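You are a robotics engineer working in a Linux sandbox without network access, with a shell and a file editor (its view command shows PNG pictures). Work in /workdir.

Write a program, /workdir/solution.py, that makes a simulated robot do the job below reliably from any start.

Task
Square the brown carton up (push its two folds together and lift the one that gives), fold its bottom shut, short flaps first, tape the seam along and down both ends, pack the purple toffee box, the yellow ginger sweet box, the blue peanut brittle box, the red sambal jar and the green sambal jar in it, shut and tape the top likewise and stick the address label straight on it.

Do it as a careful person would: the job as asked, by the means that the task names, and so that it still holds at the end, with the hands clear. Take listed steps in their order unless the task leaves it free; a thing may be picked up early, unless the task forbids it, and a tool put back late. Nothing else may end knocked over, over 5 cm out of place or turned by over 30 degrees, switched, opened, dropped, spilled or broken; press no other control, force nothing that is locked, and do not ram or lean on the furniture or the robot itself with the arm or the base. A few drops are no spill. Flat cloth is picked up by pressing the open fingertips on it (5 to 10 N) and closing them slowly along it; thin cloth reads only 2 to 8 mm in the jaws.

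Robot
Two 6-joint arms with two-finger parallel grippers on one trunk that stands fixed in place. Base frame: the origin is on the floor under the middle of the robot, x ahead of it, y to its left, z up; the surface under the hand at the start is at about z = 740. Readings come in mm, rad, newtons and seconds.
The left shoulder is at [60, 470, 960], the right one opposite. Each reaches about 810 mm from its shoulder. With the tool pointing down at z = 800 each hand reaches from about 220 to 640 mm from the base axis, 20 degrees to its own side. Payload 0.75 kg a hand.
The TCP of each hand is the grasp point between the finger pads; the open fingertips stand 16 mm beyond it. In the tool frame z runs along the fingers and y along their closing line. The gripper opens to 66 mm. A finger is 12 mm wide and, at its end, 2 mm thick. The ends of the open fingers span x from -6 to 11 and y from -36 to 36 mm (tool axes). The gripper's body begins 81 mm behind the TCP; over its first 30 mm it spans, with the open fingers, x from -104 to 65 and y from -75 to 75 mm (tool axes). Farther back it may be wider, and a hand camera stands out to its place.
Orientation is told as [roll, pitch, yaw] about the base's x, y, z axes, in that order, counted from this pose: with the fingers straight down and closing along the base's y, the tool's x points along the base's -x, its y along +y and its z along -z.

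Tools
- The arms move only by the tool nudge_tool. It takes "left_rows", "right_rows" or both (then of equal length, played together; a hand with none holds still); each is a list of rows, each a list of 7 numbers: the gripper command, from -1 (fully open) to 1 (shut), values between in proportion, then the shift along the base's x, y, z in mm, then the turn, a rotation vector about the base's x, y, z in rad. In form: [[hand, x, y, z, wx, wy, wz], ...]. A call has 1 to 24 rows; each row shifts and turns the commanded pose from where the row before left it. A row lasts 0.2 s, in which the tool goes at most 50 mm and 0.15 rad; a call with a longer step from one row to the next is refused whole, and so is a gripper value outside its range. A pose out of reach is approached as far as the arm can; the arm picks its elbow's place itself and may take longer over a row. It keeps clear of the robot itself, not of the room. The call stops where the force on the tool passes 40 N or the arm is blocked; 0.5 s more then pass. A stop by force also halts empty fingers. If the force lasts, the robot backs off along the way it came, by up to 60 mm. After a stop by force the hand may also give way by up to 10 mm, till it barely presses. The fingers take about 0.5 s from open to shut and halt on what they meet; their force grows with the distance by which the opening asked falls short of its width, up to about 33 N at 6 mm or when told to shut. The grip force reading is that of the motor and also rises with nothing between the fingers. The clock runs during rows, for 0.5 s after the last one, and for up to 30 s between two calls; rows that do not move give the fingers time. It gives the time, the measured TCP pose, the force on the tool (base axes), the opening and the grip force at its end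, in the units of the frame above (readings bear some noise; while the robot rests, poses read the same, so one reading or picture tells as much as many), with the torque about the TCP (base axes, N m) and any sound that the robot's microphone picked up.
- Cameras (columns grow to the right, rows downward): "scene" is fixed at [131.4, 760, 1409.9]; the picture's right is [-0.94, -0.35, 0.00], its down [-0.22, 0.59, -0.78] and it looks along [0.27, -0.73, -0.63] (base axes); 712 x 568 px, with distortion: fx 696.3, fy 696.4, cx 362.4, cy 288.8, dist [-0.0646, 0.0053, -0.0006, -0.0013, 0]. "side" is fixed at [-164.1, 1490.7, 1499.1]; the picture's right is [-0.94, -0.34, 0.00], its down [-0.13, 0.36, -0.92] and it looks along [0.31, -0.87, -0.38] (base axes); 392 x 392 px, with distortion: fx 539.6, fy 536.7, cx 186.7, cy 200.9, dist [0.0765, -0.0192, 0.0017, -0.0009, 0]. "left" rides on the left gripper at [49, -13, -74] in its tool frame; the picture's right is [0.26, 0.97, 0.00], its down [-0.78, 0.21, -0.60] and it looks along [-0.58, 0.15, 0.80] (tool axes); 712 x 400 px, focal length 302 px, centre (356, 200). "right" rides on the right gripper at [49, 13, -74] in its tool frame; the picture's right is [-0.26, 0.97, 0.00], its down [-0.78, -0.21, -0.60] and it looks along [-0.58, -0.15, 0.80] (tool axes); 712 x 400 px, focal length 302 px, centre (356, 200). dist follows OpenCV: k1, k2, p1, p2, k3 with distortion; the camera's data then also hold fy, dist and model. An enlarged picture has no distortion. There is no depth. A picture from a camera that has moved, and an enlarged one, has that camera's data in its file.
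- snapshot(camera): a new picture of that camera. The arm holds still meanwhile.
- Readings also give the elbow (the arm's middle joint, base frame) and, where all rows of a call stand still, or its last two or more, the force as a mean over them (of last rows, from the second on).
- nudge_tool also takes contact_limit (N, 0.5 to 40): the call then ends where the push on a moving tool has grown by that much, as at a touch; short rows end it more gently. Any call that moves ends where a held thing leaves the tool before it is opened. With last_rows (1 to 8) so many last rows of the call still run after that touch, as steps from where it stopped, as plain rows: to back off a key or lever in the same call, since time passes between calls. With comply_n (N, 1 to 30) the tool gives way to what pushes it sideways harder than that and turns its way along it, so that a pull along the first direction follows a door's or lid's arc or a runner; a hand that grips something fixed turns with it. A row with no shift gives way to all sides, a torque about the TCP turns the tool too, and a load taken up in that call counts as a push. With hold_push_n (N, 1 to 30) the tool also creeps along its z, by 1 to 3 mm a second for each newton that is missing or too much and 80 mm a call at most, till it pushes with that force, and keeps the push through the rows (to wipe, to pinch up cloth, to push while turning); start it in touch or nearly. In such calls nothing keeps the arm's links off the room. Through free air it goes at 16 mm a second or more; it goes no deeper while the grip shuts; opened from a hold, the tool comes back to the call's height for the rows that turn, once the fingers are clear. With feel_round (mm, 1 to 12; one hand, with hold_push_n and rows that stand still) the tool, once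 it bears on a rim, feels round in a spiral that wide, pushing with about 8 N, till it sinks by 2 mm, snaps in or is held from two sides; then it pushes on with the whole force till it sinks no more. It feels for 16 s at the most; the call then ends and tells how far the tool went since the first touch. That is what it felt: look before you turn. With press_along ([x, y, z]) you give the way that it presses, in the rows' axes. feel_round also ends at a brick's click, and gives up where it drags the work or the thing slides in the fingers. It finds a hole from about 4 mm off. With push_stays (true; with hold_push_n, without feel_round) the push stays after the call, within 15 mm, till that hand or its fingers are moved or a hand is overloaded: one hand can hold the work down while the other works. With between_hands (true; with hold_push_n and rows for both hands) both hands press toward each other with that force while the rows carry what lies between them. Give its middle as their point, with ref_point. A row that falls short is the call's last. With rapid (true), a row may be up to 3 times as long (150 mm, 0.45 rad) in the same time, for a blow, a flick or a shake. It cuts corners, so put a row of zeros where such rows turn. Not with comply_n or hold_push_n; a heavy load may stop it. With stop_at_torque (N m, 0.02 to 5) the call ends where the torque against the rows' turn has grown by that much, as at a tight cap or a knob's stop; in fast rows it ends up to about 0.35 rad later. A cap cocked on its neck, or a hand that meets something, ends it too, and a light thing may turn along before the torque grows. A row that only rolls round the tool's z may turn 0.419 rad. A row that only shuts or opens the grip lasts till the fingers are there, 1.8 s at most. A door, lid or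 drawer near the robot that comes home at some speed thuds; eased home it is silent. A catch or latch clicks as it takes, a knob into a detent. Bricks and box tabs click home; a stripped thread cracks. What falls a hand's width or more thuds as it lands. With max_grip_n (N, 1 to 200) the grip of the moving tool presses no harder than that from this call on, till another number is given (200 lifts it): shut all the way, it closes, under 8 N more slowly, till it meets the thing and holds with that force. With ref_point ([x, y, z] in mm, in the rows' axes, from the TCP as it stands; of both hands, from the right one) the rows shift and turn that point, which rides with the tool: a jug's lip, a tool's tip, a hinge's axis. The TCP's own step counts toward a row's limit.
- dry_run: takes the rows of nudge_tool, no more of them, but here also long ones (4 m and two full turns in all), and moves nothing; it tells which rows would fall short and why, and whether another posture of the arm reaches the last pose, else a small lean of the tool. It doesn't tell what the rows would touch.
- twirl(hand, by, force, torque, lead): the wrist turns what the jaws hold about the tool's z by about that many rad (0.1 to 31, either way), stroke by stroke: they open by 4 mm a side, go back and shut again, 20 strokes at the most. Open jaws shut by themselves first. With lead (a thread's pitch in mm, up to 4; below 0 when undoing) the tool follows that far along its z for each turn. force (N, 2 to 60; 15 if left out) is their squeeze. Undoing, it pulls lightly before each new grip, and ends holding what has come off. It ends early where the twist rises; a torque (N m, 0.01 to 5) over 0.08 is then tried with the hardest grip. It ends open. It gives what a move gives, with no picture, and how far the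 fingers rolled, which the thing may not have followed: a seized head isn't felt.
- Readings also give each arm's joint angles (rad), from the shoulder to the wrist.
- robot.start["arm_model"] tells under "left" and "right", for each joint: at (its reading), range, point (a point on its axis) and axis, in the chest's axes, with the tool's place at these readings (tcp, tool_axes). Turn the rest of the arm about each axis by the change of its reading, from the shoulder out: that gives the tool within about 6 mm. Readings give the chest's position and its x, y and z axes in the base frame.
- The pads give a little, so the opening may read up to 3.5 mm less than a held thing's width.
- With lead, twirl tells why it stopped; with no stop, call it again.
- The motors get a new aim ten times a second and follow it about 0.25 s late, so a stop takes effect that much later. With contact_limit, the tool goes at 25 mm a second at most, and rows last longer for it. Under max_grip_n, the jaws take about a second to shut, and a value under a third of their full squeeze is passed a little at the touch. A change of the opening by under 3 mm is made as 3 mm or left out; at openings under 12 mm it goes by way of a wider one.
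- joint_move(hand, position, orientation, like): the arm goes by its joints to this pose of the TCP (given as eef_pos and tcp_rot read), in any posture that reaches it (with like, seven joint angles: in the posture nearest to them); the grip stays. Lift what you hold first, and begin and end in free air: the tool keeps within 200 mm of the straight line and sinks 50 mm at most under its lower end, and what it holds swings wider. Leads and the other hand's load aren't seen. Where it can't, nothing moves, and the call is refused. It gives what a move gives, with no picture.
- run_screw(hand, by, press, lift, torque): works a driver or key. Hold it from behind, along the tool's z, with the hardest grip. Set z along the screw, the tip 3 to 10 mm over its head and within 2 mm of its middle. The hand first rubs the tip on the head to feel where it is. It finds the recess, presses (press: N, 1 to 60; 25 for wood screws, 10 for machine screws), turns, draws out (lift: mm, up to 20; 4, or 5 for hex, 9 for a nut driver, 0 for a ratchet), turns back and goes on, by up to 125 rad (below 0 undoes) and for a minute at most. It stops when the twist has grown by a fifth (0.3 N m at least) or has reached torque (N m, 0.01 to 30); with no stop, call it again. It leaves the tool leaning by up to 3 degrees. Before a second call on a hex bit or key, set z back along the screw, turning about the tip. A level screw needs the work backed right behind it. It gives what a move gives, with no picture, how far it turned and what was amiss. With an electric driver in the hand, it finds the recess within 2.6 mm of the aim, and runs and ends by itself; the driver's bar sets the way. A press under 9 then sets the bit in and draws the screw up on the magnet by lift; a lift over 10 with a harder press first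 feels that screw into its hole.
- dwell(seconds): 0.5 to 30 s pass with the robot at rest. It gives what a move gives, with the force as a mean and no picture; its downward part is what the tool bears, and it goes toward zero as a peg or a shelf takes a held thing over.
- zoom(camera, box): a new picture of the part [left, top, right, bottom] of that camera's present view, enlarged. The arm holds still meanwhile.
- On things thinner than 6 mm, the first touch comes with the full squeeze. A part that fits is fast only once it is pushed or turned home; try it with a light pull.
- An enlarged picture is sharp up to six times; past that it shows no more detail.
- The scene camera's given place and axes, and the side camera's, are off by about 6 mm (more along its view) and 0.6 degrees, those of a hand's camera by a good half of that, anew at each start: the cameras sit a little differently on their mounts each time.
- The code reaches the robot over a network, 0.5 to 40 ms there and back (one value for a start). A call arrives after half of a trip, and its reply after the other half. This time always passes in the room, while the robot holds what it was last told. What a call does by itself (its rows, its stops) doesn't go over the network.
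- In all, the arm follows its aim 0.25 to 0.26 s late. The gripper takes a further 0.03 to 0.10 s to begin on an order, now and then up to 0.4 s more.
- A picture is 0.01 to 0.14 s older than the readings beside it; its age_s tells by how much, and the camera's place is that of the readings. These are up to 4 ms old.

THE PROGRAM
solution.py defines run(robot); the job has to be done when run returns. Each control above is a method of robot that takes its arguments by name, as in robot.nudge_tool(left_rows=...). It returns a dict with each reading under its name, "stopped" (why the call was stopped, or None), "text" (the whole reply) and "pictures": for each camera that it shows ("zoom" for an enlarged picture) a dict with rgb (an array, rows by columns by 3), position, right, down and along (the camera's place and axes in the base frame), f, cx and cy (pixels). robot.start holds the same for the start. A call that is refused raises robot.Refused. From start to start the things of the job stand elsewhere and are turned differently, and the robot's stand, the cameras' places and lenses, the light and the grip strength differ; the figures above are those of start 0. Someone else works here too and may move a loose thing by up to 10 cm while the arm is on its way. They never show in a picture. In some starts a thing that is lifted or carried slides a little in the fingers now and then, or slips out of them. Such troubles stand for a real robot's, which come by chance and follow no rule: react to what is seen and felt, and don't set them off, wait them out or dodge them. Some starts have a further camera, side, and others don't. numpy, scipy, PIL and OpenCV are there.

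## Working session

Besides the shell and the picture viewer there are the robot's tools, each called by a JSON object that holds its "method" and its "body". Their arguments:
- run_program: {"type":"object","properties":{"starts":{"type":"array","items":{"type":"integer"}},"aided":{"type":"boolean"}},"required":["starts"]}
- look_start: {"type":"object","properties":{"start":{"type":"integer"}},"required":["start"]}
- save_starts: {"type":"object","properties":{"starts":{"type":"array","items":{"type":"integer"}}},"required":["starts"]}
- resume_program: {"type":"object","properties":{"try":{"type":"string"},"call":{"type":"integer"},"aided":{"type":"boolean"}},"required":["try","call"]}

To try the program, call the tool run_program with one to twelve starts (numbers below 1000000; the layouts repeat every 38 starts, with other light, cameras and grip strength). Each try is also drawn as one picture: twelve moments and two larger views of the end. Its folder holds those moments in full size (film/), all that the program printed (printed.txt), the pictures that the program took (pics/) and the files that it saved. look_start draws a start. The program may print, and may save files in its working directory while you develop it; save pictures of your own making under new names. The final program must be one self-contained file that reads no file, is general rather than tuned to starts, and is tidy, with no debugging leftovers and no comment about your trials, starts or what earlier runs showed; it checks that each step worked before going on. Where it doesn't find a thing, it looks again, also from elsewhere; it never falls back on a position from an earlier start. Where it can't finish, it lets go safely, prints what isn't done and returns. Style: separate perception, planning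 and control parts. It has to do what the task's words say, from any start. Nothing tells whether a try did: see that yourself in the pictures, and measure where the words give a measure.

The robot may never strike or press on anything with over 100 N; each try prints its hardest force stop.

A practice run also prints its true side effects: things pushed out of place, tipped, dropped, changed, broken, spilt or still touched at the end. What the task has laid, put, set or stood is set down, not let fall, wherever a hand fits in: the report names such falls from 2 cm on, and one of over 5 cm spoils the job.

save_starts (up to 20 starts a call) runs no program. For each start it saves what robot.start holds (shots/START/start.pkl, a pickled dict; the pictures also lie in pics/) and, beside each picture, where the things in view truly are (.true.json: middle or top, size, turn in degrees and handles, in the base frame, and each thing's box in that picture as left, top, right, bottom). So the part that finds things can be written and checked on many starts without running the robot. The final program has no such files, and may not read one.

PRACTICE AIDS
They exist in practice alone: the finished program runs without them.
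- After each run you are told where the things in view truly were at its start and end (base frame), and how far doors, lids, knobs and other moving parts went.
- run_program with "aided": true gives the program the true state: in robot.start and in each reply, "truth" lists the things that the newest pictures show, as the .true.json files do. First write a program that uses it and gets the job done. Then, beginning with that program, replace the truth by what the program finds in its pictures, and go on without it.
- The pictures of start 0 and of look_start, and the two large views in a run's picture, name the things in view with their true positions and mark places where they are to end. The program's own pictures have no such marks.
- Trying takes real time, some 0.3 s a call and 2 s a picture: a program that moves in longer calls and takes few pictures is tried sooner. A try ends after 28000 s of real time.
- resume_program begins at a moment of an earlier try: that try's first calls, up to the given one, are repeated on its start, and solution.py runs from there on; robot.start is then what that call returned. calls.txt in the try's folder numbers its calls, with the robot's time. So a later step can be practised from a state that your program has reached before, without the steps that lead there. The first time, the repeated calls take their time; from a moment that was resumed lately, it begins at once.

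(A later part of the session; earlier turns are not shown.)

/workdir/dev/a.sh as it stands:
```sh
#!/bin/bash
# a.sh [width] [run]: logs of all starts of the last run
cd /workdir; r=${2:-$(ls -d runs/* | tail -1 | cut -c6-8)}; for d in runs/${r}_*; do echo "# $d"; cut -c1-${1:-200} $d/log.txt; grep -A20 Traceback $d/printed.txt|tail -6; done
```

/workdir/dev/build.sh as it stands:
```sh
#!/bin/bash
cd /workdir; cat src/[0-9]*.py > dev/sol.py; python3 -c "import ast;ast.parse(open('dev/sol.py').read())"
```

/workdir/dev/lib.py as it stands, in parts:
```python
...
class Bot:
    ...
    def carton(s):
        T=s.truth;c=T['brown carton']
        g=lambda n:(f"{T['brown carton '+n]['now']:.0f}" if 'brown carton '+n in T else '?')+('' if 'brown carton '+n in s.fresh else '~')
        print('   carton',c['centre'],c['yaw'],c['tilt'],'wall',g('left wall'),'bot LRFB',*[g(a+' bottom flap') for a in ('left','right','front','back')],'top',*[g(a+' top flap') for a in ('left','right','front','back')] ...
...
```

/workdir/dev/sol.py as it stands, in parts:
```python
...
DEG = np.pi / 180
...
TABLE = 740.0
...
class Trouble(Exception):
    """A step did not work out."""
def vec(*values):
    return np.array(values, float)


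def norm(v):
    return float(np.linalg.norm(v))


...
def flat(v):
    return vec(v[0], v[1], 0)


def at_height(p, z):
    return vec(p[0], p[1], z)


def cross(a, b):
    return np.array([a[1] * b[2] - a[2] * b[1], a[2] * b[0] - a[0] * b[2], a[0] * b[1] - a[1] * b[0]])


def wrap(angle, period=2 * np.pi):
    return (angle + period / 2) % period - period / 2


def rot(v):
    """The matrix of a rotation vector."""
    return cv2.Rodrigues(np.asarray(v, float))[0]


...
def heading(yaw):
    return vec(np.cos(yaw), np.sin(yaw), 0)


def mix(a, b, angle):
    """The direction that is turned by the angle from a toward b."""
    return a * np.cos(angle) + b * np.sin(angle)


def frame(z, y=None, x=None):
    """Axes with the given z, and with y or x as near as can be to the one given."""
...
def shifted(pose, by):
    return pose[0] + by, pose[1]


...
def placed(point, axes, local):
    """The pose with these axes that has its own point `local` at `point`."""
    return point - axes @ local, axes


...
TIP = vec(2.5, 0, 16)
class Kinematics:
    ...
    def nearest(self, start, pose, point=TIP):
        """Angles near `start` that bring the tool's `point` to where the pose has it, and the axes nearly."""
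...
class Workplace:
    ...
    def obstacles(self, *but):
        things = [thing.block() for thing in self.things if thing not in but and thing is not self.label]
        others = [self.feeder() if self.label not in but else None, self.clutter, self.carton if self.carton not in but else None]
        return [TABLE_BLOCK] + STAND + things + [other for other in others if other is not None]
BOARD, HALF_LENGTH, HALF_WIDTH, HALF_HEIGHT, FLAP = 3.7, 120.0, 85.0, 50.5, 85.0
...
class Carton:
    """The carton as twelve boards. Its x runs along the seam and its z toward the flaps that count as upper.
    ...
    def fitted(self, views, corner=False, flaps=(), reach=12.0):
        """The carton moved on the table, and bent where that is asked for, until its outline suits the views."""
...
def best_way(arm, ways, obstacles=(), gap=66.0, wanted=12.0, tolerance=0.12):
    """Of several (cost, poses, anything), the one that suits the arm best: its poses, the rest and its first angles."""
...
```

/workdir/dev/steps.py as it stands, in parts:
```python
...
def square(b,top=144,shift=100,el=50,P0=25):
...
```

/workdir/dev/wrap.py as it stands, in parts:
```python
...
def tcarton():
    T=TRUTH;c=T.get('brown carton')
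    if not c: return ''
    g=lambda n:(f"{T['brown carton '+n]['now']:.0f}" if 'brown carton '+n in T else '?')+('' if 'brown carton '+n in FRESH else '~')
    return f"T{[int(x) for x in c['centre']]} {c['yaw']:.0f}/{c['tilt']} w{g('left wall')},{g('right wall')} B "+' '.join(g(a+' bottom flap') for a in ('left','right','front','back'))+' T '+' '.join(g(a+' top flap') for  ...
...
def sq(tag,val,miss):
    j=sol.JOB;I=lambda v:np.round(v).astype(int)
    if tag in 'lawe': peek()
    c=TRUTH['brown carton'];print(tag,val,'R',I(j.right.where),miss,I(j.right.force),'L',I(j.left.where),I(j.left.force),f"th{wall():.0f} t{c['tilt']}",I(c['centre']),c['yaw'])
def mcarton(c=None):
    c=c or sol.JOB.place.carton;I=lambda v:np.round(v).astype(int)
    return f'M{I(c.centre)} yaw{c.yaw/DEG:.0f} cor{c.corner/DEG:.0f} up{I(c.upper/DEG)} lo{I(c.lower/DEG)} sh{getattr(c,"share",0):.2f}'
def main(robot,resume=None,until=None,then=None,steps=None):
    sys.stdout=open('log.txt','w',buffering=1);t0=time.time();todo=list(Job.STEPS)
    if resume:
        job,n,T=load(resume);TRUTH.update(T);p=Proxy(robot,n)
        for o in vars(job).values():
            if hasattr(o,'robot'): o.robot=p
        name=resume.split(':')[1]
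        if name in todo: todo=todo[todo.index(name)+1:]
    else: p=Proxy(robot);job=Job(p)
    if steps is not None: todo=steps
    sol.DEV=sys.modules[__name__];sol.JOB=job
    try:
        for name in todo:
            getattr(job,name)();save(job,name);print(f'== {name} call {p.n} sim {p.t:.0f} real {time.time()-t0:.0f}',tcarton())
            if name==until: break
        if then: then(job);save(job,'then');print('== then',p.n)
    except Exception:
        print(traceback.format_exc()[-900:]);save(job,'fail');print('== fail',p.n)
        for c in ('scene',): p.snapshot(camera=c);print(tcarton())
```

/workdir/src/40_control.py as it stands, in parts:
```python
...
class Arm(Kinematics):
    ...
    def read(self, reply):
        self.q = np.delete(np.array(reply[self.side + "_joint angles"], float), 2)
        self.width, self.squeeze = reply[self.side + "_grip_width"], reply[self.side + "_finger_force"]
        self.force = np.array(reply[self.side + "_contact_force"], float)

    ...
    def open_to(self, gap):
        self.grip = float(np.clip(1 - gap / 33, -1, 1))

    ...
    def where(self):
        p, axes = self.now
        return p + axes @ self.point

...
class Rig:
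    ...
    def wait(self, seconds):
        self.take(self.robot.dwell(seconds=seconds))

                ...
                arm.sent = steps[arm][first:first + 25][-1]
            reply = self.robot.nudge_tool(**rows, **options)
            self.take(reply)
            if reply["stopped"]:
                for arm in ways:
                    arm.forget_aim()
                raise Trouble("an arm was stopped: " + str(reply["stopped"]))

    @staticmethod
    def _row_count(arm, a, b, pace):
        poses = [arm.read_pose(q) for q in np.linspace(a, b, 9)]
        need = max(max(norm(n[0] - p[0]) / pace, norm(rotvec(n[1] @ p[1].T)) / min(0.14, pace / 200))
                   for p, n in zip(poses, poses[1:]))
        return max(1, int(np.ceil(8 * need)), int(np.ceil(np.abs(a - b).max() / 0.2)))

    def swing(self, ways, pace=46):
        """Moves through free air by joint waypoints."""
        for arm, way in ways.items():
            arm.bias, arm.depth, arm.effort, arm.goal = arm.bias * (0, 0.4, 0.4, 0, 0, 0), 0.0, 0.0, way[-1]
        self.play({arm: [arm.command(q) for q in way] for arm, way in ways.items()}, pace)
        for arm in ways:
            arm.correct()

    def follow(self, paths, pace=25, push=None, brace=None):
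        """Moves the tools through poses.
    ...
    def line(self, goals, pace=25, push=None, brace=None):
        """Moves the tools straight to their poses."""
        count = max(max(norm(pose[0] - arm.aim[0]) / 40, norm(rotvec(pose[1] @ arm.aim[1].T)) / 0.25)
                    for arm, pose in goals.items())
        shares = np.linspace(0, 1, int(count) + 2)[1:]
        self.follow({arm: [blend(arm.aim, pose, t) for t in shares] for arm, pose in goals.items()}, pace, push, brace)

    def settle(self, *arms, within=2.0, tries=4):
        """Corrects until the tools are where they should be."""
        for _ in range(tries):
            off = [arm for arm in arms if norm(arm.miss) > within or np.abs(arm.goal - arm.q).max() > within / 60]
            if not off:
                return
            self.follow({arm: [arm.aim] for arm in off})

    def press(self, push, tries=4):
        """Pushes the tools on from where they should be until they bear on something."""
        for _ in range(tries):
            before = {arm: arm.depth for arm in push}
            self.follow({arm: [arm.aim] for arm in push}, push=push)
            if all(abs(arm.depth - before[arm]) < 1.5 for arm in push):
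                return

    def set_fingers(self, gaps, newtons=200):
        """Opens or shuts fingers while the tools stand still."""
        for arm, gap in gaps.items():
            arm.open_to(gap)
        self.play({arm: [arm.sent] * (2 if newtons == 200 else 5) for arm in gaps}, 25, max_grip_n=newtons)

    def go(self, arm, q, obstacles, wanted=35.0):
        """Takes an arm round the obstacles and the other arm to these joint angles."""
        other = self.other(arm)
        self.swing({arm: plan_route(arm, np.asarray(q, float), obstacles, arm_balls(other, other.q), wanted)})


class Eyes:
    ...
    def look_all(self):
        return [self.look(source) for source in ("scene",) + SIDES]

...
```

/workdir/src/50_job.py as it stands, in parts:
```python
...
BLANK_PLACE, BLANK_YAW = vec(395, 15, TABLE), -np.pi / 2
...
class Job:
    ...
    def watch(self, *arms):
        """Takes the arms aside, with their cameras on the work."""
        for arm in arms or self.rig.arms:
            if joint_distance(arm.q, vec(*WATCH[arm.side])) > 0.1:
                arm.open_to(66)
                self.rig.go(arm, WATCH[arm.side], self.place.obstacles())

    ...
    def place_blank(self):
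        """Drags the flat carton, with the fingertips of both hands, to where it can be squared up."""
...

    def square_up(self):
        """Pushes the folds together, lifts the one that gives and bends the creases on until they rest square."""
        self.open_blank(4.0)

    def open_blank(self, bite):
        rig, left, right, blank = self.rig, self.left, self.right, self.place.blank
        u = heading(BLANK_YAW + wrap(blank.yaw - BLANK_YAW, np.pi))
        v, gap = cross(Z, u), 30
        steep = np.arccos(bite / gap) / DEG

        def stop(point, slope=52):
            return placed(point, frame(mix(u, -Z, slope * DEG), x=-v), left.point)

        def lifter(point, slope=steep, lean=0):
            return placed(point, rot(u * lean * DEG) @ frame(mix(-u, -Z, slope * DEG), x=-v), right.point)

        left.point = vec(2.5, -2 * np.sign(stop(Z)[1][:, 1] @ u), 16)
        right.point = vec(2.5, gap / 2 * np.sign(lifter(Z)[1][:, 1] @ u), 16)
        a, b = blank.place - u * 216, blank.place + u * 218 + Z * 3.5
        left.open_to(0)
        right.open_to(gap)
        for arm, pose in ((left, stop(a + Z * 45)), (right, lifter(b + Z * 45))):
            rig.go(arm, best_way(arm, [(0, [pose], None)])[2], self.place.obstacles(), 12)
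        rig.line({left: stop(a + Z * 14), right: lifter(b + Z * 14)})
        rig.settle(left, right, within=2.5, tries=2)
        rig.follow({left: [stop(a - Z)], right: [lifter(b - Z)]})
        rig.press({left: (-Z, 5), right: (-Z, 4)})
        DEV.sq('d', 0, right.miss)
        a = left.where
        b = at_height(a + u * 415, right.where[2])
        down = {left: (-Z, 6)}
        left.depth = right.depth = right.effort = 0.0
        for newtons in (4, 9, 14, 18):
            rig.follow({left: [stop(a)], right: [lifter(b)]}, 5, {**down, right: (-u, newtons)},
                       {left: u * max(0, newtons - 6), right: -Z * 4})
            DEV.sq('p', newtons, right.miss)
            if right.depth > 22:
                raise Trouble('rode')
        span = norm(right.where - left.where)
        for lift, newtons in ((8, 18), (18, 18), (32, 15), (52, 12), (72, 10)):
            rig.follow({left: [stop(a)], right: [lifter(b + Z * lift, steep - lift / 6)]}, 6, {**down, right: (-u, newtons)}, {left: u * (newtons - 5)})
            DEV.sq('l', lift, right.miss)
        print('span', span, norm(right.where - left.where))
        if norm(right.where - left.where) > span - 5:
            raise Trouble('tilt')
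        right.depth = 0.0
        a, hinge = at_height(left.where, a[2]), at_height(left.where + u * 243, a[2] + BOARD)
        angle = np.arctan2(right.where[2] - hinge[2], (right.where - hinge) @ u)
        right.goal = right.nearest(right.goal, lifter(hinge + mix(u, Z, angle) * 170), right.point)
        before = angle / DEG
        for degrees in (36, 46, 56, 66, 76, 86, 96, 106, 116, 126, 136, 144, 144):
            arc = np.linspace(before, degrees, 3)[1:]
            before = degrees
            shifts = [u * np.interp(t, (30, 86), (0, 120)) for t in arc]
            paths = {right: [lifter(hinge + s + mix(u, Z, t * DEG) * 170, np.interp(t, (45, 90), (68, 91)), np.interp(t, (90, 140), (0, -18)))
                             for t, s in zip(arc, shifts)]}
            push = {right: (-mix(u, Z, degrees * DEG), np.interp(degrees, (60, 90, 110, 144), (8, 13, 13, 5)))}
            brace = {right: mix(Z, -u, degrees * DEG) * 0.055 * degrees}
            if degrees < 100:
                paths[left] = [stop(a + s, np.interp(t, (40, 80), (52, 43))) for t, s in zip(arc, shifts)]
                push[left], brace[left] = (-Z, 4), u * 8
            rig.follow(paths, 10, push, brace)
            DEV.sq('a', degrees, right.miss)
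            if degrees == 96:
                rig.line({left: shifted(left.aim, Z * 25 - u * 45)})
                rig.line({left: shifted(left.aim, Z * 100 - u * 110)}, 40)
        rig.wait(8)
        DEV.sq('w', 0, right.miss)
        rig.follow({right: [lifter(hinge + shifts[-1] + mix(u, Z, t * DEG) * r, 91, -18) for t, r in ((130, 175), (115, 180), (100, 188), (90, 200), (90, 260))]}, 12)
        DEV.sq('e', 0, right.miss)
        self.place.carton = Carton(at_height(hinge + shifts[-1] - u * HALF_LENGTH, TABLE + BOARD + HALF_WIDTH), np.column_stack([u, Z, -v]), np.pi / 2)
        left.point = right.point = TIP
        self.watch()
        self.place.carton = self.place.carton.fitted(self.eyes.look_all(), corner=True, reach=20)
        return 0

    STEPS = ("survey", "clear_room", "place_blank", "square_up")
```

```bash
cd /workdir; dev/a.sh 150
```

```text
# runs/066_start33
d 0 R [ 395 -210  745] [-0.8  0.7 -2.2] [-1 -2  4] L [390 224 740] [-5  4 10] th2 t2 [390  96 746] -89.0
p 4 R [ 391 -188  745] [ 0.9 -3.3 -0.2] [-2 -5  5] L [390 224 740] [-3  4  8] th2 t2 [390 106 746] -90.0
p 9 R [ 391 -185  745] [ 1.3 -5.3 -0.3] [ -1 -12   7] L [390 224 740] [-4  8  8] th2 t2 [390 106 746] -90.0
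p 14 R [ 391 -185  745] [ 0.8 -6.1 -0.1] [ -1 -18   9] L [390 225 740] [-5 17  6] th2 t2 [390 106 746] -90.0
p 18 R [ 391 -184  745] [ 1.4 -6.8 -0.1] [ -3 -22   8] L [390 224 740] [-6 22  6] th2 t2 [390 106 746] -90.0
l 8 R [ 390 -184  745] [ 2.2 -6.7  7.6] [  4 -18  -1] L [391 224 740] [-3 22  2] th2 t2 [390 106 746] -90.0
l 18 R [ 389 -184  757] [ 2.7 -7.   5.4] [  3 -17  -2] L [392 224 740] [-4 23  4] th6 t2 [390 106 746] -90.0
l 32 R [ 391 -183  776] [ 1.2 -8.2  1.1] [  4 -13   0] L [392 224 740] [-5 22 10] th12 t2 [391 106 746] -90.0
l 52 R [ 389 -178  797] [  2.8 -12.5  -0.3] [ 3 -6  0] L [392 224 740] [-5 15  7] th20 t2 [391 106 746] -90.0
l 72 R [ 388 -169  819] [  4.  -21.8  -2.4] [ 2 -7  2] L [392 224 740] [-6 11  7] th28 t2 [390 106 746] -90.0
span 408.4445134354644 400.85371401966984
a 36 R [ 393 -168  843] [ 1.7 -1.   0.7] [  0 -10   4] L [397 211 741] [-2 12  0] th37 t2 [395  93 746] -90.0
a 46 R [ 394 -171  866] [-0.2 -0.2  0.1] [ 0 -8  3] L [394 187 741] [-3 10  1] th48 t2 [394  70 746] -90.0
a 56 R [ 393 -165  889] [ 1.4 -4.4 -4.4] [-2 -7  6] L [391 163 740] [-4 11  1] th61 t2 [392  45 746] -89.0
a 66 R [ 391 -160  902] [ 3.5 -4.9 -2.4] [-2 -7  8] L [390 143 740] [-1  8  1] th71 t2 [391  25 747] -90.0
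a 76 R [ 392 -154  909] [ 2.3 -4.4 -0.6] [-1 -5  6] L [396 132 740] [-6 17  9] th77 t2 [394  14 747] -91.0
a 86 R [ 395 -148  916] [-1.  -2.4 -2.6] [ 0 -5 14] L [404 115 740] [-5 22  9] th85 t2 [400  -3 747] -92.0
a 96 R [ 391 -119  911] [ 2.8 -2.1  2.1] [-1 -3  6] L [380  85 742] [-2  4  0] th116 t5 [390 -59 752] -87.0
a 106 R [388 -93 892] [ 5.8  1.1 15.4] [-3 -1  5] L [389 262 862] [ 2  0 -2] th123 t0 [388 -64 742] -86.0
a 116 R [403 -89 870] [-9.4 24.3 26.5] [-5 -7 10] L [389 262 863] [ 2 -1 -1] th135 t0 [405 -88 742] -87.0
a 126 R [411 -74 868] [-18.5  33.7  13.3] [ -7 -13  28] L [389 262 863] [ 2  0 -2] th135 t0 [413 -73 742] -87.0
a 136 R [414 -51 868] [-26.5  28.1  -7.6] [ -5 -17  34] L [389 262 863] [ 2 -1 -1] th135 t0 [416 -53 742] -88.0
  [170] stopped in row 2 (right hand): the force on the tool passed its limit at 40 N (the readings are from after the stop); the commanded pose is no
Traceback (most recent call last):
  File "/workdir/dev/wrap.py", line 73, in main
    getattr(job,name)();save(job,name);print(f'== {name} call {p.n} sim {p.t:.0f} real {time.time()-t0:.0f}',tcarton())
    ~~~~~~~~~~~~~~~~~^^
  File "/workdir/dev/sol.py", line 1221, in square_up
    self.open_blank(4.0)
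    ~~~~~~~~~~~~~~~^^^^^
  File "/workdir/dev/sol.py", line 1280, in open_blank
    rig.follow(paths, 10, push, brace)
    ~~~~~~~~~~^^^^^^^^^^^^^^^^^^^^^^^^
  File "/workdir/dev/sol.py", line 981, in follow
    self.play(ways, pace)
    ~~~~~~~~~^^^^^^^^^^^^
  File "/workdir/dev/sol.py", line 950, in play
    raise Trouble("an arm was stopped: " + str(reply["stopped"]))
sol.Trouble: an arm was stopped: stopped in row 2 (right hand): the force on the tool passed its limit at 40 N (the readings are from after the stop);

== fail 170
T[416, -49, 742] -88/0 w135,135 B -0~ 0 0~ 0 T -0~ 0 0 0
```

View /workdir/runs/066_start33/film.png

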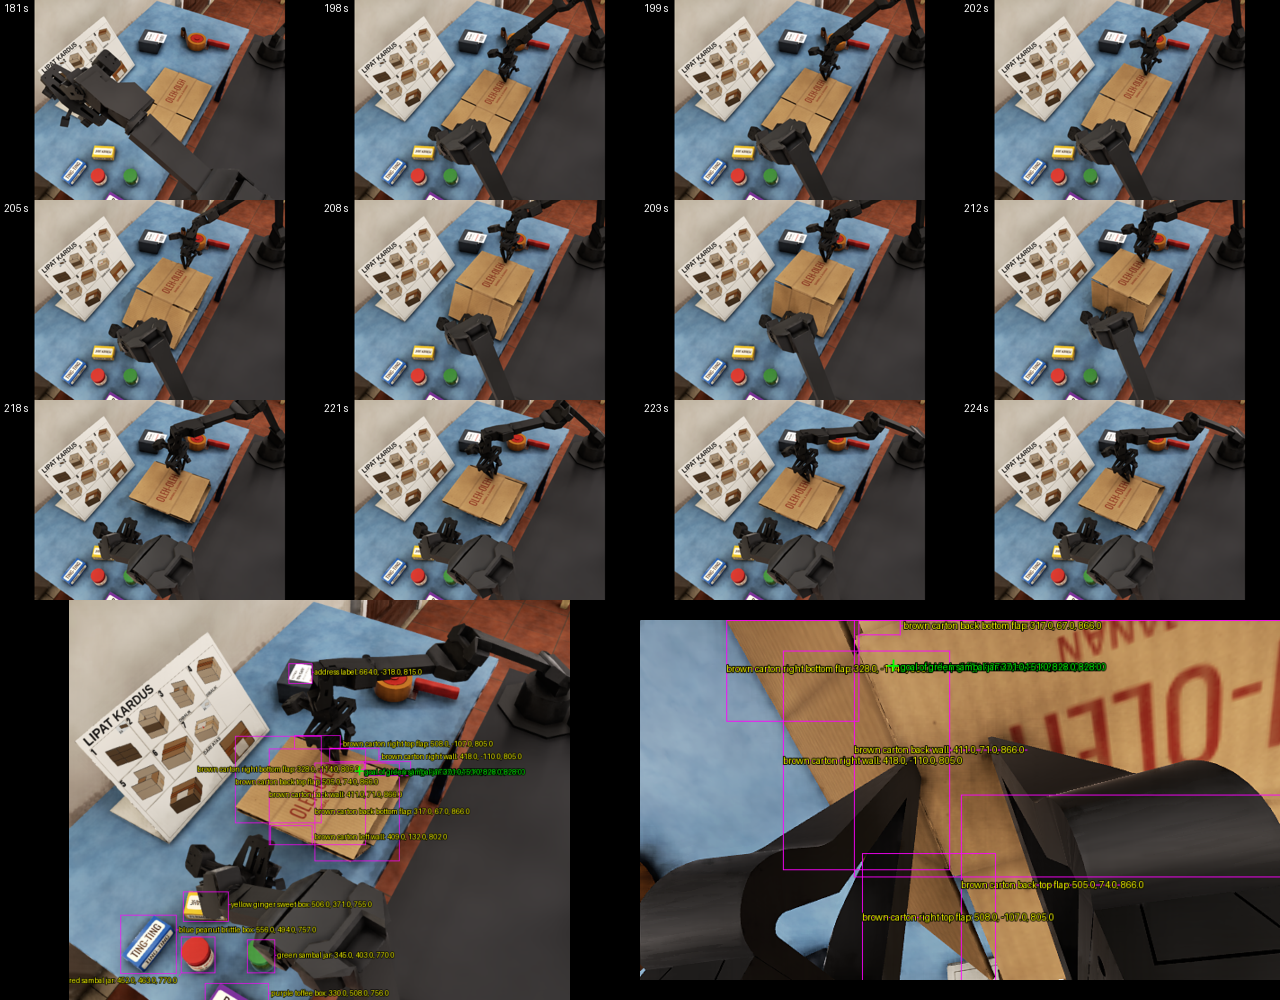

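```bash
cd /workdir; grep -n "square\|Square" -A32 dev/steps.py | head -90; ls runs/066_start33/pics | tail -12; cat dev/mont.py
```

```text
7:def square(b,top=144,shift=100,el=50,P0=25):
8-    b.quiet=True;h='right';T0=time.time()
9-    c=b.truth['brown carton'];C=A(*c['centre']);u=Rz(c['yaw']*D)@A(1,0,0);v=np.cross(Z,u)
10-    RL=frame(u*np.cos(el*D)-Z*np.sin(el*D),x=-v)
11-    RR=lambda e:frame(-u*np.cos(e*D)-Z*np.sin(e*D),x=-v)
12-    L=C-u*135;L[2]=745;Rr=C+u*312;Rr[2]=745;er=78
13-    b.g['left']=b.g['right']=1
14-    jgo(b,{'left':(tip2tcp(L+Z*70,RL),RL),'right':(tip2tcp(Rr+Z*70,RR(er)),RR(er))})
15-    settle(b,{'left':(tip2tcp(L+Z*14,RL),RL),'right':(tip2tcp(Rr+Z*14,RR(er)),RR(er))},n=1)
16-    zl=land(b,'left');toz(b,'left',zl+1);b.rel('left',u*18);zl=land(b,'left',9)
17-    zr=land(b,h);toz(b,h,zr+3)
18-    for i in range(20):
19-        f=b.F(h)@u
20-        if f>P0-2: break
21-        b.rel(h,-u*(5 if f<4 else 10)+Z*np.clip(zr+3-b.p(h)[2]+(b.F(h)[2]*.3 if f>4 else 0),-2,2))
22-    off=A(0,0,16)
23-    tip=lambda:b.p(h)+b.R(h)@off
24-    ltip=lambda:b.p('left')+b.R('left')[:,2]*16
25-    arc=lambda t:170*(u*np.cos(t*D)+Z*np.sin(t*D))
26-    H0=tip()-arc(2);L0=ltip();H=H0;sh=0;e0=er;left=True
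27-    def ang(): d=tip()-H;return np.arctan2(d@Z,d@u)/D
28-    def step(dt,P,dirn,e=None,s2=None):
29-        nonlocal e0,sh,H
30-        t=ang();e=e0 if e is None else e;s2=sh if s2 is None else s2
31-        d=arc(t+dt)-arc(t)-v*((tip()-H)@v)*.4
32-        if P: d-=dirn*np.clip((P-b.F(h)@dirn)*(1.2-.8*abs(dirn[2])),-10,6)
33-        else: d+=.5*(H+arc(t)-tip())
34-        W={}
35-        if left:
36-            dl=u*(s2-sh);err=L0+u*sh-ltip();d=d+dl
37-            W['left']=[(b.cmd['left'][0]+dl+.3*(err-Z*err[2])+Z*np.clip((b.F('left')[2]-5)*.3,-2,2),None)];sh=s2
38-        p,R=b.cmd[h];Q=RR(e)@RR(e0).T;W[h]=[(p+R@off+d-Q@R@off,Q@R)];e0=e
39-        b.path(W,step=15,astep=.06)
184_scene.json
184_scene.png
188_scene.json
188_scene.png
190_scene.json
190_scene.png
192_scene.json
192_scene.png
194_scene.json
194_scene.png
196_scene.json
196_scene.png
import pickle,numpy as np,cv2
for k in range(4):
    ims=[]
    for s in range(k*9,k*9+9):
        d=pickle.load(open(f'shots/{s}/start.pkl','rb'))
        im=d['pictures']['scene']['rgb'][:,:,::-1].copy()
        cv2.putText(im,str(s),(10,30),0,1,(0,0,255),2)
        ims.append(cv2.resize(im,(600,480),interpolation=cv2.INTER_AREA))
    cv2.imwrite(f'dev/m{k}.png',np.vstack([np.hstack(ims[i*3:i*3+3]) for i in range(3)]))
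```

```bash
cd /workdir; python3 - <<'E'
p='src/50_job.py';s=open(p).read()
i=s.index("        span = norm(right.where - left.where)");j=s.index("        self.place.carton = Carton(")
s=s[:i]+'''        span = norm(right.where - left.where)
        for lift, newtons in ((10, 18), (22, 17), (40, 13), (60, 10), (78, 8)):
            rig.follow({left: [stop(a)], right: [lifter(b + Z * lift, steep - lift / 8)]}, 6, {**down, right: (-u, newtons)}, {left: u * (newtons - 3)})
            DEV.sq('l', lift, right.miss)
        print('span', span, norm(right.where - left.where))
        if norm(right.where - left.where) > span - 5:
            raise Trouble('tilt')
        right.depth = right.effort = 0.0
        a = left.where
        hinge = a + u * 2 * HALF_LENGTH + Z * BOARD
        done = np.arctan2(right.where[2] - hinge[2], (right.where - hinge) @ u) / DEG
        right.goal = right.nearest(right.goal, lifter(hinge + mix(u, Z, done * DEG) * 2 * HALF_WIDTH, steep - 10), right.point)
        for degrees in (42, 55, 68, 80, 90, 90, 102, 114, 125, 134):
            arc = np.linspace(done, degrees, 3)[1:]
            shifts = [u * np.interp(t, (30, 80), (0, 120)) for t in arc]
            radial = mix(u, Z, degrees * DEG)
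            paths = {right: [lifter(hinge + s + mix(u, Z, t * DEG) * 2 * HALF_WIDTH, np.interp(t, (45, 90), (72, 83)),
                                    np.interp(t, (90, 135), (0, -18))) for t, s in zip(arc, shifts)]}
            if done < 90:
                paths[left] = [stop(a + s, np.interp(t, (40, 80), (52, 43))) for t, s in zip(arc, shifts)]
                rig.follow(paths, 10, {left: (-Z, 2), right: (-radial, 6)}, {left: u * 9, right: cross(radial, v) * degrees / 20})
            else:
                rig.follow(paths, 10, {right: (-radial, np.interp(degrees, (102, 134), (14, 7)))}, {right: cross(radial, v) * degrees / 20})
            DEV.sq('a', degrees, right.miss)
            if done == degrees:
                hinge = at_height(left.where + u * 2 * HALF_LENGTH - shifts[-1], hinge[2])
                rig.follow({left: [shifted(left.aim, Z * 15 - u * 50), shifted(left.aim, Z * 110 - u * 160)]}, 35)
            done = degrees
        corner = at_height(right.where, hinge[2] + 2 * HALF_WIDTH * np.sin(134 * DEG))
        right.depth = right.effort = 0.0
        for _ in range(2):
            rig.follow({right: [lifter(corner, 83, -18)]}, brace={right: -Z * 10})
            DEV.sq('w', 0, right.miss)
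        rig.wait(12)
        DEV.sq('w', 0, right.miss)
        hinge = corner - mix(u, Z, 134 * DEG) * 2 * HALF_WIDTH
        rig.follow({right: [lifter(hinge + mix(u, Z, t * DEG) * r, 83, -18) for t, r in ((125, 172), (112, 176), (100, 182), (90, 195), (90, 260))]}, 12)
        DEV.sq('e', 0, right.miss)
'''+s[j:]
s=s.replace("hinge + shifts[-1] - u * HALF_LENGTH","hinge - u * HALF_LENGTH")
open(p,'w').write(s)
E
bash dev/build.sh; python3 -c "
import numpy as np
u=np.array([0,-1,0]);Z=np.array([0,0,1]);v=np.cross(Z,u);print(np.cross(Z,v),np.cross(u,v))"; grep -h " w[0-9]" runs/028*/log.txt runs/030*/log.txt | head -5
```

```text
[0 1 0] [0 0 1]
```

{"method": "resume_program", "body": {"try": "063_start33", "call": 125, "aided": true}}

```text
start 33: the program ran to its end; ended at 246 s after 53 calls; force stops 0; side effects: none; picture: runs/067_start33/film.png
truly, at the start (base frame, mm): brown carton middle [412.0, -54.0, 742.0], turned -108.0 degrees; purple toffee box middle [352.0, 207.0, 756.0], turned 121.0 degrees; brown carton inside top [369.0, -40.0, 828.0], turned -108.0 degrees; yellow ginger sweet box middle [506.0, 371.0, 755.0], turned 27.0 degrees; blue peanut brittle box middle [582.0, 159.0, 757.0], turned -83.0 degrees; red sambal jar middle [488.0, 243.0, 770.0], turned -102.0 degrees; green sambal jar middle [340.0, 359.0, 770.0], turned 7.0 degrees; address label middle [664.0, -318.0, 815.0], turned -76.0 degrees; brown carton front bottom flap middle [322.0, -25.0, 742.0], turned to 0.0 degrees (shut 90.0, open 0.0); brown carton left bottom flap middle [337.0, 7.0, 749.0], turned to 0.0 degrees (shut 90.0, open 0.0); brown carton left wall middle [422.0, -20.0, 749.0], turned to 2.0 degrees (shut 90.0, open 0.0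); brown carton back bottom flap middle [271.0, -187.0, 752.0], turned to 0.0 degrees (shut 90.0, open 0.0); brown carton back wall middle [360.0, -216.0, 752.0], turned to 178.0 degrees (shut 90.0, open 0.0); brown carton right bottom flap middle [264.0, -222.0, 745.0], turned to -0.0 degrees (shut 90.0, open 0.0); brown carton front top flap middle [501.0, -82.0, 742.0], turned to 0.0 degrees (shut 90.0, open 0.0); brown carton left top flap middle [508.0, -47.0, 749.0], turned to 0.0 degrees (shut 90.0, open 0.0)
truly, at the end (base frame, mm): brown carton middle [394.0, -62.0, 742.0], turned -89.0 degrees; purple toffee box middle [330.0, 508.0, 756.0], turned -178.0 degrees; brown carton inside top [349.0, -63.0, 828.0], turned -89.0 degrees; yellow ginger sweet box middle [506.0, 371.0, 755.0], turned 27.0 degrees; blue peanut brittle box middle [556.0, 494.0, 757.0], turned -90.0 degrees; red sambal jar middle [452.0, 463.0, 770.0], turned -125.0 degrees; green sambal jar middle [345.0, 403.0, 770.0], turned -15.0 degrees; address label middle [664.0, -318.0, 815.0], turned -76.0 degrees; red tape gun middle [429.0, -464.0, 769.0], turned 8.0 degrees; brown carton right bottom flap middle [306.0, -180.0, 828.0], turned to 0.1 degrees (shut 90.0, open 0.0)
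truly, parts that move: brown carton front bottom flap turns from 90 (shut) to 0 (open) degrees: 0 at the start, 0 to 0 on the way, 0 at the end; brown carton left bottom flap turns from 90 (shut) to 0 (open) degrees: 0 at the start, 0 to 0 on the way, -0 at the end; brown carton left wall turns from 90 (shut) to 0 (open) degrees: 2 at the start, 2 to 135 on the way, 93.8 at the end; brown carton back bottom flap turns from 90 (shut) to 0 (open) degrees: 0 at the start, 0 to 0.1 on the way, 0.1 at the end; brown carton back wall turns from 90 (shut) to 0 (open) degrees: 178 at the start, 45 to 178 on the way, 86.2 at the end; brown carton right bottom flap turns from 90 (shut) to 0 (open) degrees: -0 at the start, -0 to 0.1 on the way, 0.1 at the end; brown carton front top flap turns from 90 (shut) to 0 (open) degrees: 0 at the start, 0 to 0.6 on the way, 0.6 at the end; brown carton left top flap turns from 90 (shut) to 0 (open) degrees: 0 at the start, 0 to 0 on the way, -0 at the end
```

```bash
cd /workdir; dev/a.sh 150
```

```text
# runs/067_start33
d 0 R [ 395 -208  744] [-1.4 -0.4 -1.4] [-2 -2 14] L [390 224 740] [-8  6 20] th2 t2 [389  96 746] -89.0
p 4 R [ 395 -191  745] [-2.9  0.6 -0.7] [-1 -7  6] L [390 224 741] [-6  8 12] th2 t2 [390 107 746] -89.0
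p 9 R [ 393 -185  745] [-0.7 -5.4 -1.1] [ 0 -8  5] L [389 224 740] [-4 10  9] th2 t2 [390 107 746] -89.0
p 14 R [ 393 -184  746] [-0.7 -6.7 -1.7] [ -4 -20   7] L [390 225 740] [-6 19 10] th2 t2 [389 107 746] -89.0
p 18 R [ 392 -184  745] [-0.3 -6.5 -1. ] [ -2 -22   8] L [390 224 740] [-5 23  9] th2 t2 [389 107 746] -89.0
l 10 R [ 388 -185  746] [ 4.3 -5.4  8.1] [  3 -16  -2] L [392 223 741] [-2 21  2] th2 t2 [390 105 746] -90.0
l 22 R [ 390 -184  763] [ 1.8 -6.9  3.3] [  2 -14   0] L [392 224 740] [-3 19  2] th8 t2 [391 106 746] -90.0
l 40 R [ 392 -181  783] [ 0.3 -9.5  0.5] [  3 -10   0] L [393 224 740] [-5 16  7] th15 t2 [391 106 746] -89.0
l 60 R [ 390 -175  805] [  2.  -15.6  -0.7] [ 3 -6  0] L [393 224 741] [-3 12  6] th23 t2 [391 106 746] -90.0
l 78 R [ 387 -168  822] [  5.5 -23.2  -0.5] [ 0 -5  0] L [392 224 740] [-3 11  7] th29 t2 [390 106 746] -90.0
span 408.6946112267792 400.143619334881
a 42 R [ 398 -173  858] [-3.6  2.  -1.1] [  0 -10   4] L [395 192 741] [-2 13  0] th44 t2 [395  74 746] -89.0
a 55 R [ 396 -175  890] [-1.9  1.1 -6.9] [-2 -6  4] L [393 153 744] [-1  8  0] th62 t3 [394  35 748] -89.0
a 68 R [ 391 -168  908] [ 3.3 -3.2 -7.4] [-2 -2  0] L [384 120 749] [-2  3  0] th78 t4 [387   3 752] -88.0
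a 80 R [ 390 -163  914] [ 4.1 -2.5 -3.7] [-2 -4  0] L [388  99 751] [-2  3  0] th88 t5 [389 -18 753] -89.0
a 90 R [ 389 -130  916] [ 5.1 -6.4 -2.9] [-3 -3  6] L [388  98 752] [ 1  1 -3] th99 t6 [389 -18 753] -89.0
a 90 R [ 390 -128  917] [ 3.9 -7.6 -3.2] [-4 -1 16] L [388  98 752] [ 2  0 -3] th100 t5 [389 -18 753] -89.0
a 102 R [ 390 -108  911] [-0.5  1.1 -1.5] [-4  1 15] L [393 281 840] [ 2  0 -2] th101 t0 [389 -18 742] -89.0
a 114 R [389 -73 901] [-0.4  0.5 -2. ] [-4  3 14] L [393 281 840] [ 2  0 -1] th114 t0 [389 -18 742] -89.0
a 125 R [396 -56 874] [-6.9 11.4  8.6] [-4 -2  2] L [393 281 840] [ 1 -1 -2] th132 t0 [392 -47 742] -90.0
a 134 R [404 -51 867] [-15.   27.3  -1.1] [ -9 -10  22] L [392 281 839] [ 1  0 -2] th135 t0 [396 -50 742] -89.0
w 0 R [406 -52 866] [-2.2  1.1 -0.2] [-6 -5 18] L [392 282 839] [ 2 -1 -2] th135 t0 [399 -50 742] -88.0
w 0 R [407 -52 867] [-3.   0.8 -1.2] [-4 -5 17] L [393 282 840] [1 0 0] th135 t0 [399 -50 742] -88.0
w 0 R [406 -52 866] [-2.6  0.7 -0.4] [-4 -3 17] L [392 282 840] [ 0  1 -2] th135 t0 [399 -50 742] -88.0
e 0 R [ 405 -168  991] [-0.7 -1.4 12.5] [ 0  0 -1] L [392 282 841] [1 1 0] th94 t0 [394 -62 742] -89.0
== square_up call 178 sim 246 real 118 T[394, -62, 742] -89/0 w94~,94~ B -0~ 0 0~ 0~ T -0~ 0~ 1~ 0~
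M[395 -57 829] yaw-89 cor94 up[0 0 0 0] lo[0 0 0 0] sh0.99
== then 178
```

```bash
cd /workdir; python3 - <<'E'
p='src/50_job.py';s=open(p).read()
i=s.index("    def square_up(self):")
s=s[:i].rstrip()+"\n"
open(p,'w').write(s)
open('src/52_square.py','w').write('''
    def square_up(self):
        """Pushes the folds together, lifts the one that gives and bends the creases on until they rest square."""
        for bite in (4.0, 5.0, 3.2, 4.4, 5.6):
            self.place_blank()
            hands = FoldHands(self.left, self.right, self.place.blank, bite)
            opened = self.open_blank(hands)
            if opened:
                self.bend_over(hands)
            self.left.point = self.right.point = TIP
            if opened:
                self.watch()
                self.see_carton(corner=True, reach=20)
                return
        raise Trouble("the flat carton would not open")

    def open_blank(self, hands):
        """The left fingertips are a stop for one fold; the right outer fingertip bites into the other and lifts it."""
        rig, left, right, u = self.rig, self.left, self.right, hands.u
        left.open_to(0)
        right.open_to(hands.GAP)
        a, b = self.place.blank.place - u * 216, self.place.blank.place + u * 218 + Z * 3.5
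        for arm, pose in ((left, hands.stop(a + Z * 45)), (right, hands.lifter(b + Z * 45))):
            rig.go(arm, best_way(arm, [(0, [pose], None)])[2], self.place.obstacles(), 12)
        rig.line({left: hands.stop(a + Z * 14), right: hands.lifter(b + Z * 14)})
        rig.settle(left, right, within=2.5, tries=2)
        rig.follow({left: [hands.stop(a)], right: [hands.lifter(b)]})
        rig.press({left: (-Z, 4), right: (-Z, 4)})
        a = left.where
        b = at_height(a + u * 412, right.where[2])
        rig.ease(left, right)
        span = 0.0
        for lift, newtons in ((0, 5), (0, 10), (0, 17), (10, 18), (22, 17), (40, 13), (60, 10), (78, 8)):
            rig.follow({left: [hands.stop(a)], right: [hands.lifter(b + Z * lift, hands.steep - lift / 8)]}, 6,
                       {left: (-Z, 5), right: (-u, newtons)}, {left: u * max(0, newtons - 4), right: -Z * 4 * (lift == 0)})
            DEV.sq('l', lift, right.miss)
            span = span if lift else norm(right.where - left.where)
            if span < 394:
                break
        else:
            if norm(right.where - left.where) < span - 4.5:
                return True
            rig.follow({right: [hands.lifter(b + u * 4 + Z * 6)]}, 10)
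        rig.line({arm: shifted(arm.now, Z * 70 + u * 15 * arm.sign) for arm in rig.arms})
        return False

    def bend_over(self, hands):
        """Raises the short walls and leans them well past upright, so that they spring back square."""
        rig, left, right, u = self.rig, self.left, self.right, hands.u
        a = left.where
        hinge = a + u * 2 * HALF_LENGTH + Z * BOARD
        done = np.arctan2(right.where[2] - hinge[2], (right.where - hinge) @ u) / DEG
        rig.ease(right)
        for degrees in (43, 56, 68, 80, 90):
            arc = np.linspace(done, degrees, 3)[1:]
            shifts = [u * np.interp(t, (30, 85), (0, 115)) for t in arc]
            radial = mix(u, Z, degrees * DEG)
            rig.follow({right: [hands.on_arc(hinge + s, t) for t, s in zip(arc, shifts)],
                        left: [hands.stop(a + s, np.interp(t, (40, 80), (52, 43))) for t, s in zip(arc, shifts)]},
                       10, {left: (-Z, 3), right: (-radial, 7)}, {left: u * 8, right: cross(radial, hands.v) * degrees / 28})
            DEV.sq('a', degrees, right.miss)
            done = degrees
        hinge = at_height(left.where + u * 2 * HALF_LENGTH, hinge[2])
        for degrees in (96, 112):
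            radial = mix(u, Z, degrees * DEG)
            rig.follow({right: [hands.on_arc(hinge, degrees)]}, 10, {right: (-radial, 13)}, {right: cross(radial, hands.v) * 4})
            if degrees < 100:
                rig.follow({left: [shifted(left.aim, Z * 15 - u * 50), shifted(left.aim, Z * 110 - u * 160)]}, 35)
            DEV.sq('a', degrees, right.miss)
        for degrees in (124, 134, 134):
            rig.follow({right: [hands.on_arc(hinge, degrees)]}, 10, brace={right: -Z * 10})
            hinge = hinge - flat(right.miss)
            DEV.sq('a', degrees, right.miss)
        rig.wait(4)
        rig.follow({right: [hands.on_arc(hinge, t, more) for t, more in ((125, 2), (112, 6), (100, 12), (90, 25), (90, 90))]}, 12)
        self.place.carton = Carton(at_height(hinge - u * HALF_LENGTH, TABLE + BOARD + HALF_WIDTH),
                                   np.column_stack([u, Z, -hands.v]), np.pi / 2)

    def see_carton(self, **options):
        self.place.carton = self.place.carton.fitted(self.eyes.look_all(), **options)
        DEV.seen()
        return self.place.carton
''')
open('src/32_hands.py','w').write('''class FoldHands:
    """Poses of the two hands at the folds of the flat carton; u runs from the left fold to the right one.

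    The right hand leans so that its outer fingertip is `bite` lower than the inner one, which lies on the carton.
    """

    GAP = 30

    def __init__(self, left, right, blank, bite):
        self.left, self.right = left, right
        self.u = heading(BLANK_YAW + wrap(blank.yaw - BLANK_YAW, np.pi))
        self.v, self.steep = cross(Z, self.u), np.arccos(bite / self.GAP) / DEG
        left.point = vec(2.5, -2 * np.sign(self.stop(Z)[1][:, 1] @ self.u), 16)
        right.point = vec(2.5, self.GAP / 2 * np.sign(self.lifter(Z)[1][:, 1] @ self.u), 16)

    def stop(self, point, slope=52):
        return placed(point, frame(mix(self.u, -Z, slope * DEG), x=-self.v), self.left.point)

    def lifter(self, point, slope=None, lean=0):
        axes = frame(mix(-self.u, -Z, (slope or self.steep) * DEG), x=-self.v)
        return placed(point, rot(self.u * lean * DEG) @ axes, self.right.point)

    def on_arc(self, hinge, degrees, more=0):
        return self.lifter(hinge + mix(self.u, Z, degrees * DEG) * (2 * HALF_WIDTH + more),
                           np.interp(degrees, (45, 90), (72, 83)), np.interp(degrees, (90, 135), (0, -18)))


''')
open('src/90_steps.py','w').write('''
    STEPS = ("survey", "clear_room", "square_up")
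''')
p='src/40_control.py';s=open(p).read()
s=s.replace('''    def set_fingers(self''','''    @staticmethod
    def ease(*arms):
        """Ends the arms' pushes: their aims stay where the pushes have taken the tools."""
        for arm in arms:
            arm.goal = arm.nearest(arm.goal, shifted(arm.aim, -arm.miss), arm.point)
            arm.depth = arm.effort = 0.0

    def set_fingers(self''')
open(p,'w').write(s)
p='dev/wrap.py';s=open(p).read()
s=s.replace("def main(","def seen():\n    print('  ',mcarton(),'|',tcarton())\ndef main(")
s=s.replace("        if name in todo: todo=todo[todo.index(name)+1:]","        name={'place_blank':'clear_room'}.get(name,name)\n        if name in todo: todo=todo[todo.index(name)+1:]")
open(p,'w').write(s)
E
bash dev/build.sh
```

```text
(no output)
```

{"method": "resume_program", "body": {"try": "063_start13", "call": 144, "aided": true}}

```text
start 13: the program ran to its end; ended at 261 s after 52 calls; force stops 0; side effects: none; picture: runs/068_start13/film.png
truly, at the start (base frame, mm): brown carton middle [359.0, -17.0, 742.0], turned -79.0 degrees; purple toffee box middle [266.0, 333.0, 756.0], turned 169.0 degrees; brown carton inside top [316.0, -26.0, 828.0], turned -79.0 degrees; yellow ginger sweet box middle [445.0, 317.0, 755.0], turned 28.0 degrees; blue peanut brittle box middle [545.0, -91.0, 757.0], turned -72.0 degrees; red sambal jar middle [485.0, 196.0, 770.0], turned 5.0 degrees; green sambal jar middle [251.0, 209.0, 770.0], turned -152.0 degrees; address label middle [588.0, -410.0, 815.0], turned -89.0 degrees; red tape gun middle [367.0, -561.0, 769.0], turned -12.0 degrees; brown carton left top flap middle [441.0, 34.0, 749.0], turned to 0.0 degrees (shut 90.0, open 0.0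); brown carton left wall middle [353.0, 17.0, 749.0], turned to 2.0 degrees (shut 90.0, open 0.0); brown carton front top flap middle [452.0, 0.0, 742.0], turned to 0.0 degrees (shut 90.0, open 0.0); brown carton left bottom flap middle [264.0, 0.0, 749.0], turned to 0.0 degrees (shut 90.0, open 0.0); brown carton front bottom flap middle [267.0, -35.0, 742.0], turned to 0.0 degrees (shut 90.0, open 0.0); carton leaflet middle [714.0, 31.0, 873.0], turned -95.0 degrees; label feeder middle [614.0, -409.0, 777.0], turned -89.0 degrees
truly, at the end (base frame, mm): brown carton middle [396.0, -26.0, 742.0], turned -89.0 degrees; purple toffee box middle [266.0, 333.0, 756.0], turned 169.0 degrees; brown carton inside top [352.0, -27.0, 828.0], turned -89.0 degrees; yellow ginger sweet box middle [451.0, 400.0, 755.0], turned 0.0 degrees; blue peanut brittle box middle [573.0, 431.0, 757.0], turned 90.0 degrees; red sambal jar middle [544.0, 324.0, 770.0], turned 95.0 degrees; green sambal jar middle [302.0, 432.0, 770.0], turned -40.0 degrees; address label middle [588.0, -410.0, 815.0], turned -89.0 degrees; red tape gun middle [367.0, -561.0, 769.0], turned -12.0 degrees; label feeder middle [614.0, -409.0, 777.0], turned -89.0 degrees
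truly, parts that move: brown carton left top flap turns from 90 (shut) to 0 (open) degrees: 0 at the start, 0 to 0 on the way, 0 at the end; brown carton left wall turns from 90 (shut) to 0 (open) degrees: 2 at the start, 2 to 135 on the way, 90.1 at the end; brown carton front top flap turns from 90 (shut) to 0 (open) degrees: 0 at the start, 0 to 0 on the way, 0 at the end; brown carton left bottom flap turns from 90 (shut) to 0 (open) degrees: 0 at the start, 0 to 0 on the way, 0 at the end; brown carton front bottom flap turns from 90 (shut) to 0 (open) degrees: 0 at the start, 0 to 0 on the way, 0 at the end; brown carton back wall turns from 90 (shut) to 0 (open) degrees: 178 at the start, 45 to 178 on the way, 89.9 at the end; brown carton back bottom flap turns from 90 (shut) to 0 (open) degrees: 0 at the start, 0 to 0.1 on the way, 0.1 at the end; brown carton back top flap turns from 90 (shut) to 0 (open) degrees: 0 at the start, 0 to 0.5 on the way, 0.4 at the end
```

{"method": "resume_program", "body": {"try": "063_start26", "call": 99, "aided": true}}

```text
start 26: the program ran to its end; ended at 190 s after 52 calls; force stops 0; side effects: none; picture: runs/069_start26/film.png
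truly, at the start (base frame, mm): brown carton middle [465.0, 85.0, 742.0], turned -90.0 degrees; purple toffee box middle [489.0, 298.0, 756.0], turned -166.0 degrees; brown carton inside top [420.0, 85.0, 828.0], turned -90.0 degrees; yellow ginger sweet box middle [442.0, 471.0, 755.0], turned 134.0 degrees; blue peanut brittle box middle [679.0, 365.0, 757.0], turned 179.0 degrees; red sambal jar middle [332.0, 299.0, 770.0], turned 37.0 degrees; green sambal jar middle [319.0, 446.0, 770.0], turned -176.0 degrees; address label middle [685.0, -250.0, 815.0], turned -90.0 degrees; brown carton back bottom flap middle [371.0, -85.0, 752.0], turned to 0.0 degrees (shut 90.0, open 0.0); brown carton front bottom flap middle [371.0, 85.0, 742.0], turned to 0.0 degrees (shut 90.0, open 0.0); brown carton left bottom flap middle [375.0, 120.0, 749.0], turned to 0.0 degrees (shut 90.0, open 0.0); brown carton back wall middle [465.0, -85.0, 752.0], turned to 178.0 degrees (shut 90.0, open 0.0); brown carton left wall middle [465.0, 120.0, 749.0], turned to 2.0 degrees (shut 90.0, open 0.0); brown carton back top flap middle [559.0, -85.0, 752.0], turned to 0.0 degrees (shut 90.0, open 0.0); brown carton front top flap middle [559.0, 85.0, 742.0], turned to 0.0 degrees (shut 90.0, open 0.0); brown carton left top flap middle [555.0, 120.0, 749.0], turned to 0.0 degrees (shut 90.0, open 0.0)
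truly, at the end (base frame, mm): brown carton middle [401.0, -25.0, 742.0], turned -91.0 degrees; purple toffee box middle [542.0, 531.0, 756.0], turned -90.0 degrees; brown carton inside top [356.0, -24.0, 828.0], turned -91.0 degrees; yellow ginger sweet box middle [442.0, 471.0, 755.0], turned 134.0 degrees; blue peanut brittle box middle [679.0, 365.0, 757.0], turned 179.0 degrees; red sambal jar middle [528.0, 396.0, 770.0], turned 15.0 degrees; green sambal jar middle [319.0, 446.0, 770.0], turned -176.0 degrees; address label middle [685.0, -250.0, 815.0], turned -90.0 degrees; red tape gun middle [474.0, -371.0, 769.0], turned 2.0 degrees
truly, parts that move: brown carton back bottom flap turns from 90 (shut) to 0 (open) degrees: 0 at the start, 0 to 0 on the way, 0 at the end; brown carton front bottom flap turns from 90 (shut) to 0 (open) degrees: 0 at the start, 0 to 0 on the way, 0 at the end; brown carton left bottom flap turns from 90 (shut) to 0 (open) degrees: 0 at the start, 0 to 0 on the way, -0 at the end; brown carton back wall turns from 90 (shut) to 0 (open) degrees: 178 at the start, 45 to 178 on the way, 89.5 at the end; brown carton left wall turns from 90 (shut) to 0 (open) degrees: 2 at the start, 2 to 135 on the way, 90.5 at the end; brown carton back top flap turns from 90 (shut) to 0 (open) degrees: 0 at the start, 0 to 0 on the way, 0 at the end; brown carton front top flap turns from 90 (shut) to 0 (open) degrees: 0 at the start, 0 to 0 on the way, 0 at the end; brown carton left top flap turns from 90 (shut) to 0 (open) degrees: 0 at the start, 0 to 0 on the way, -0 at the end
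```

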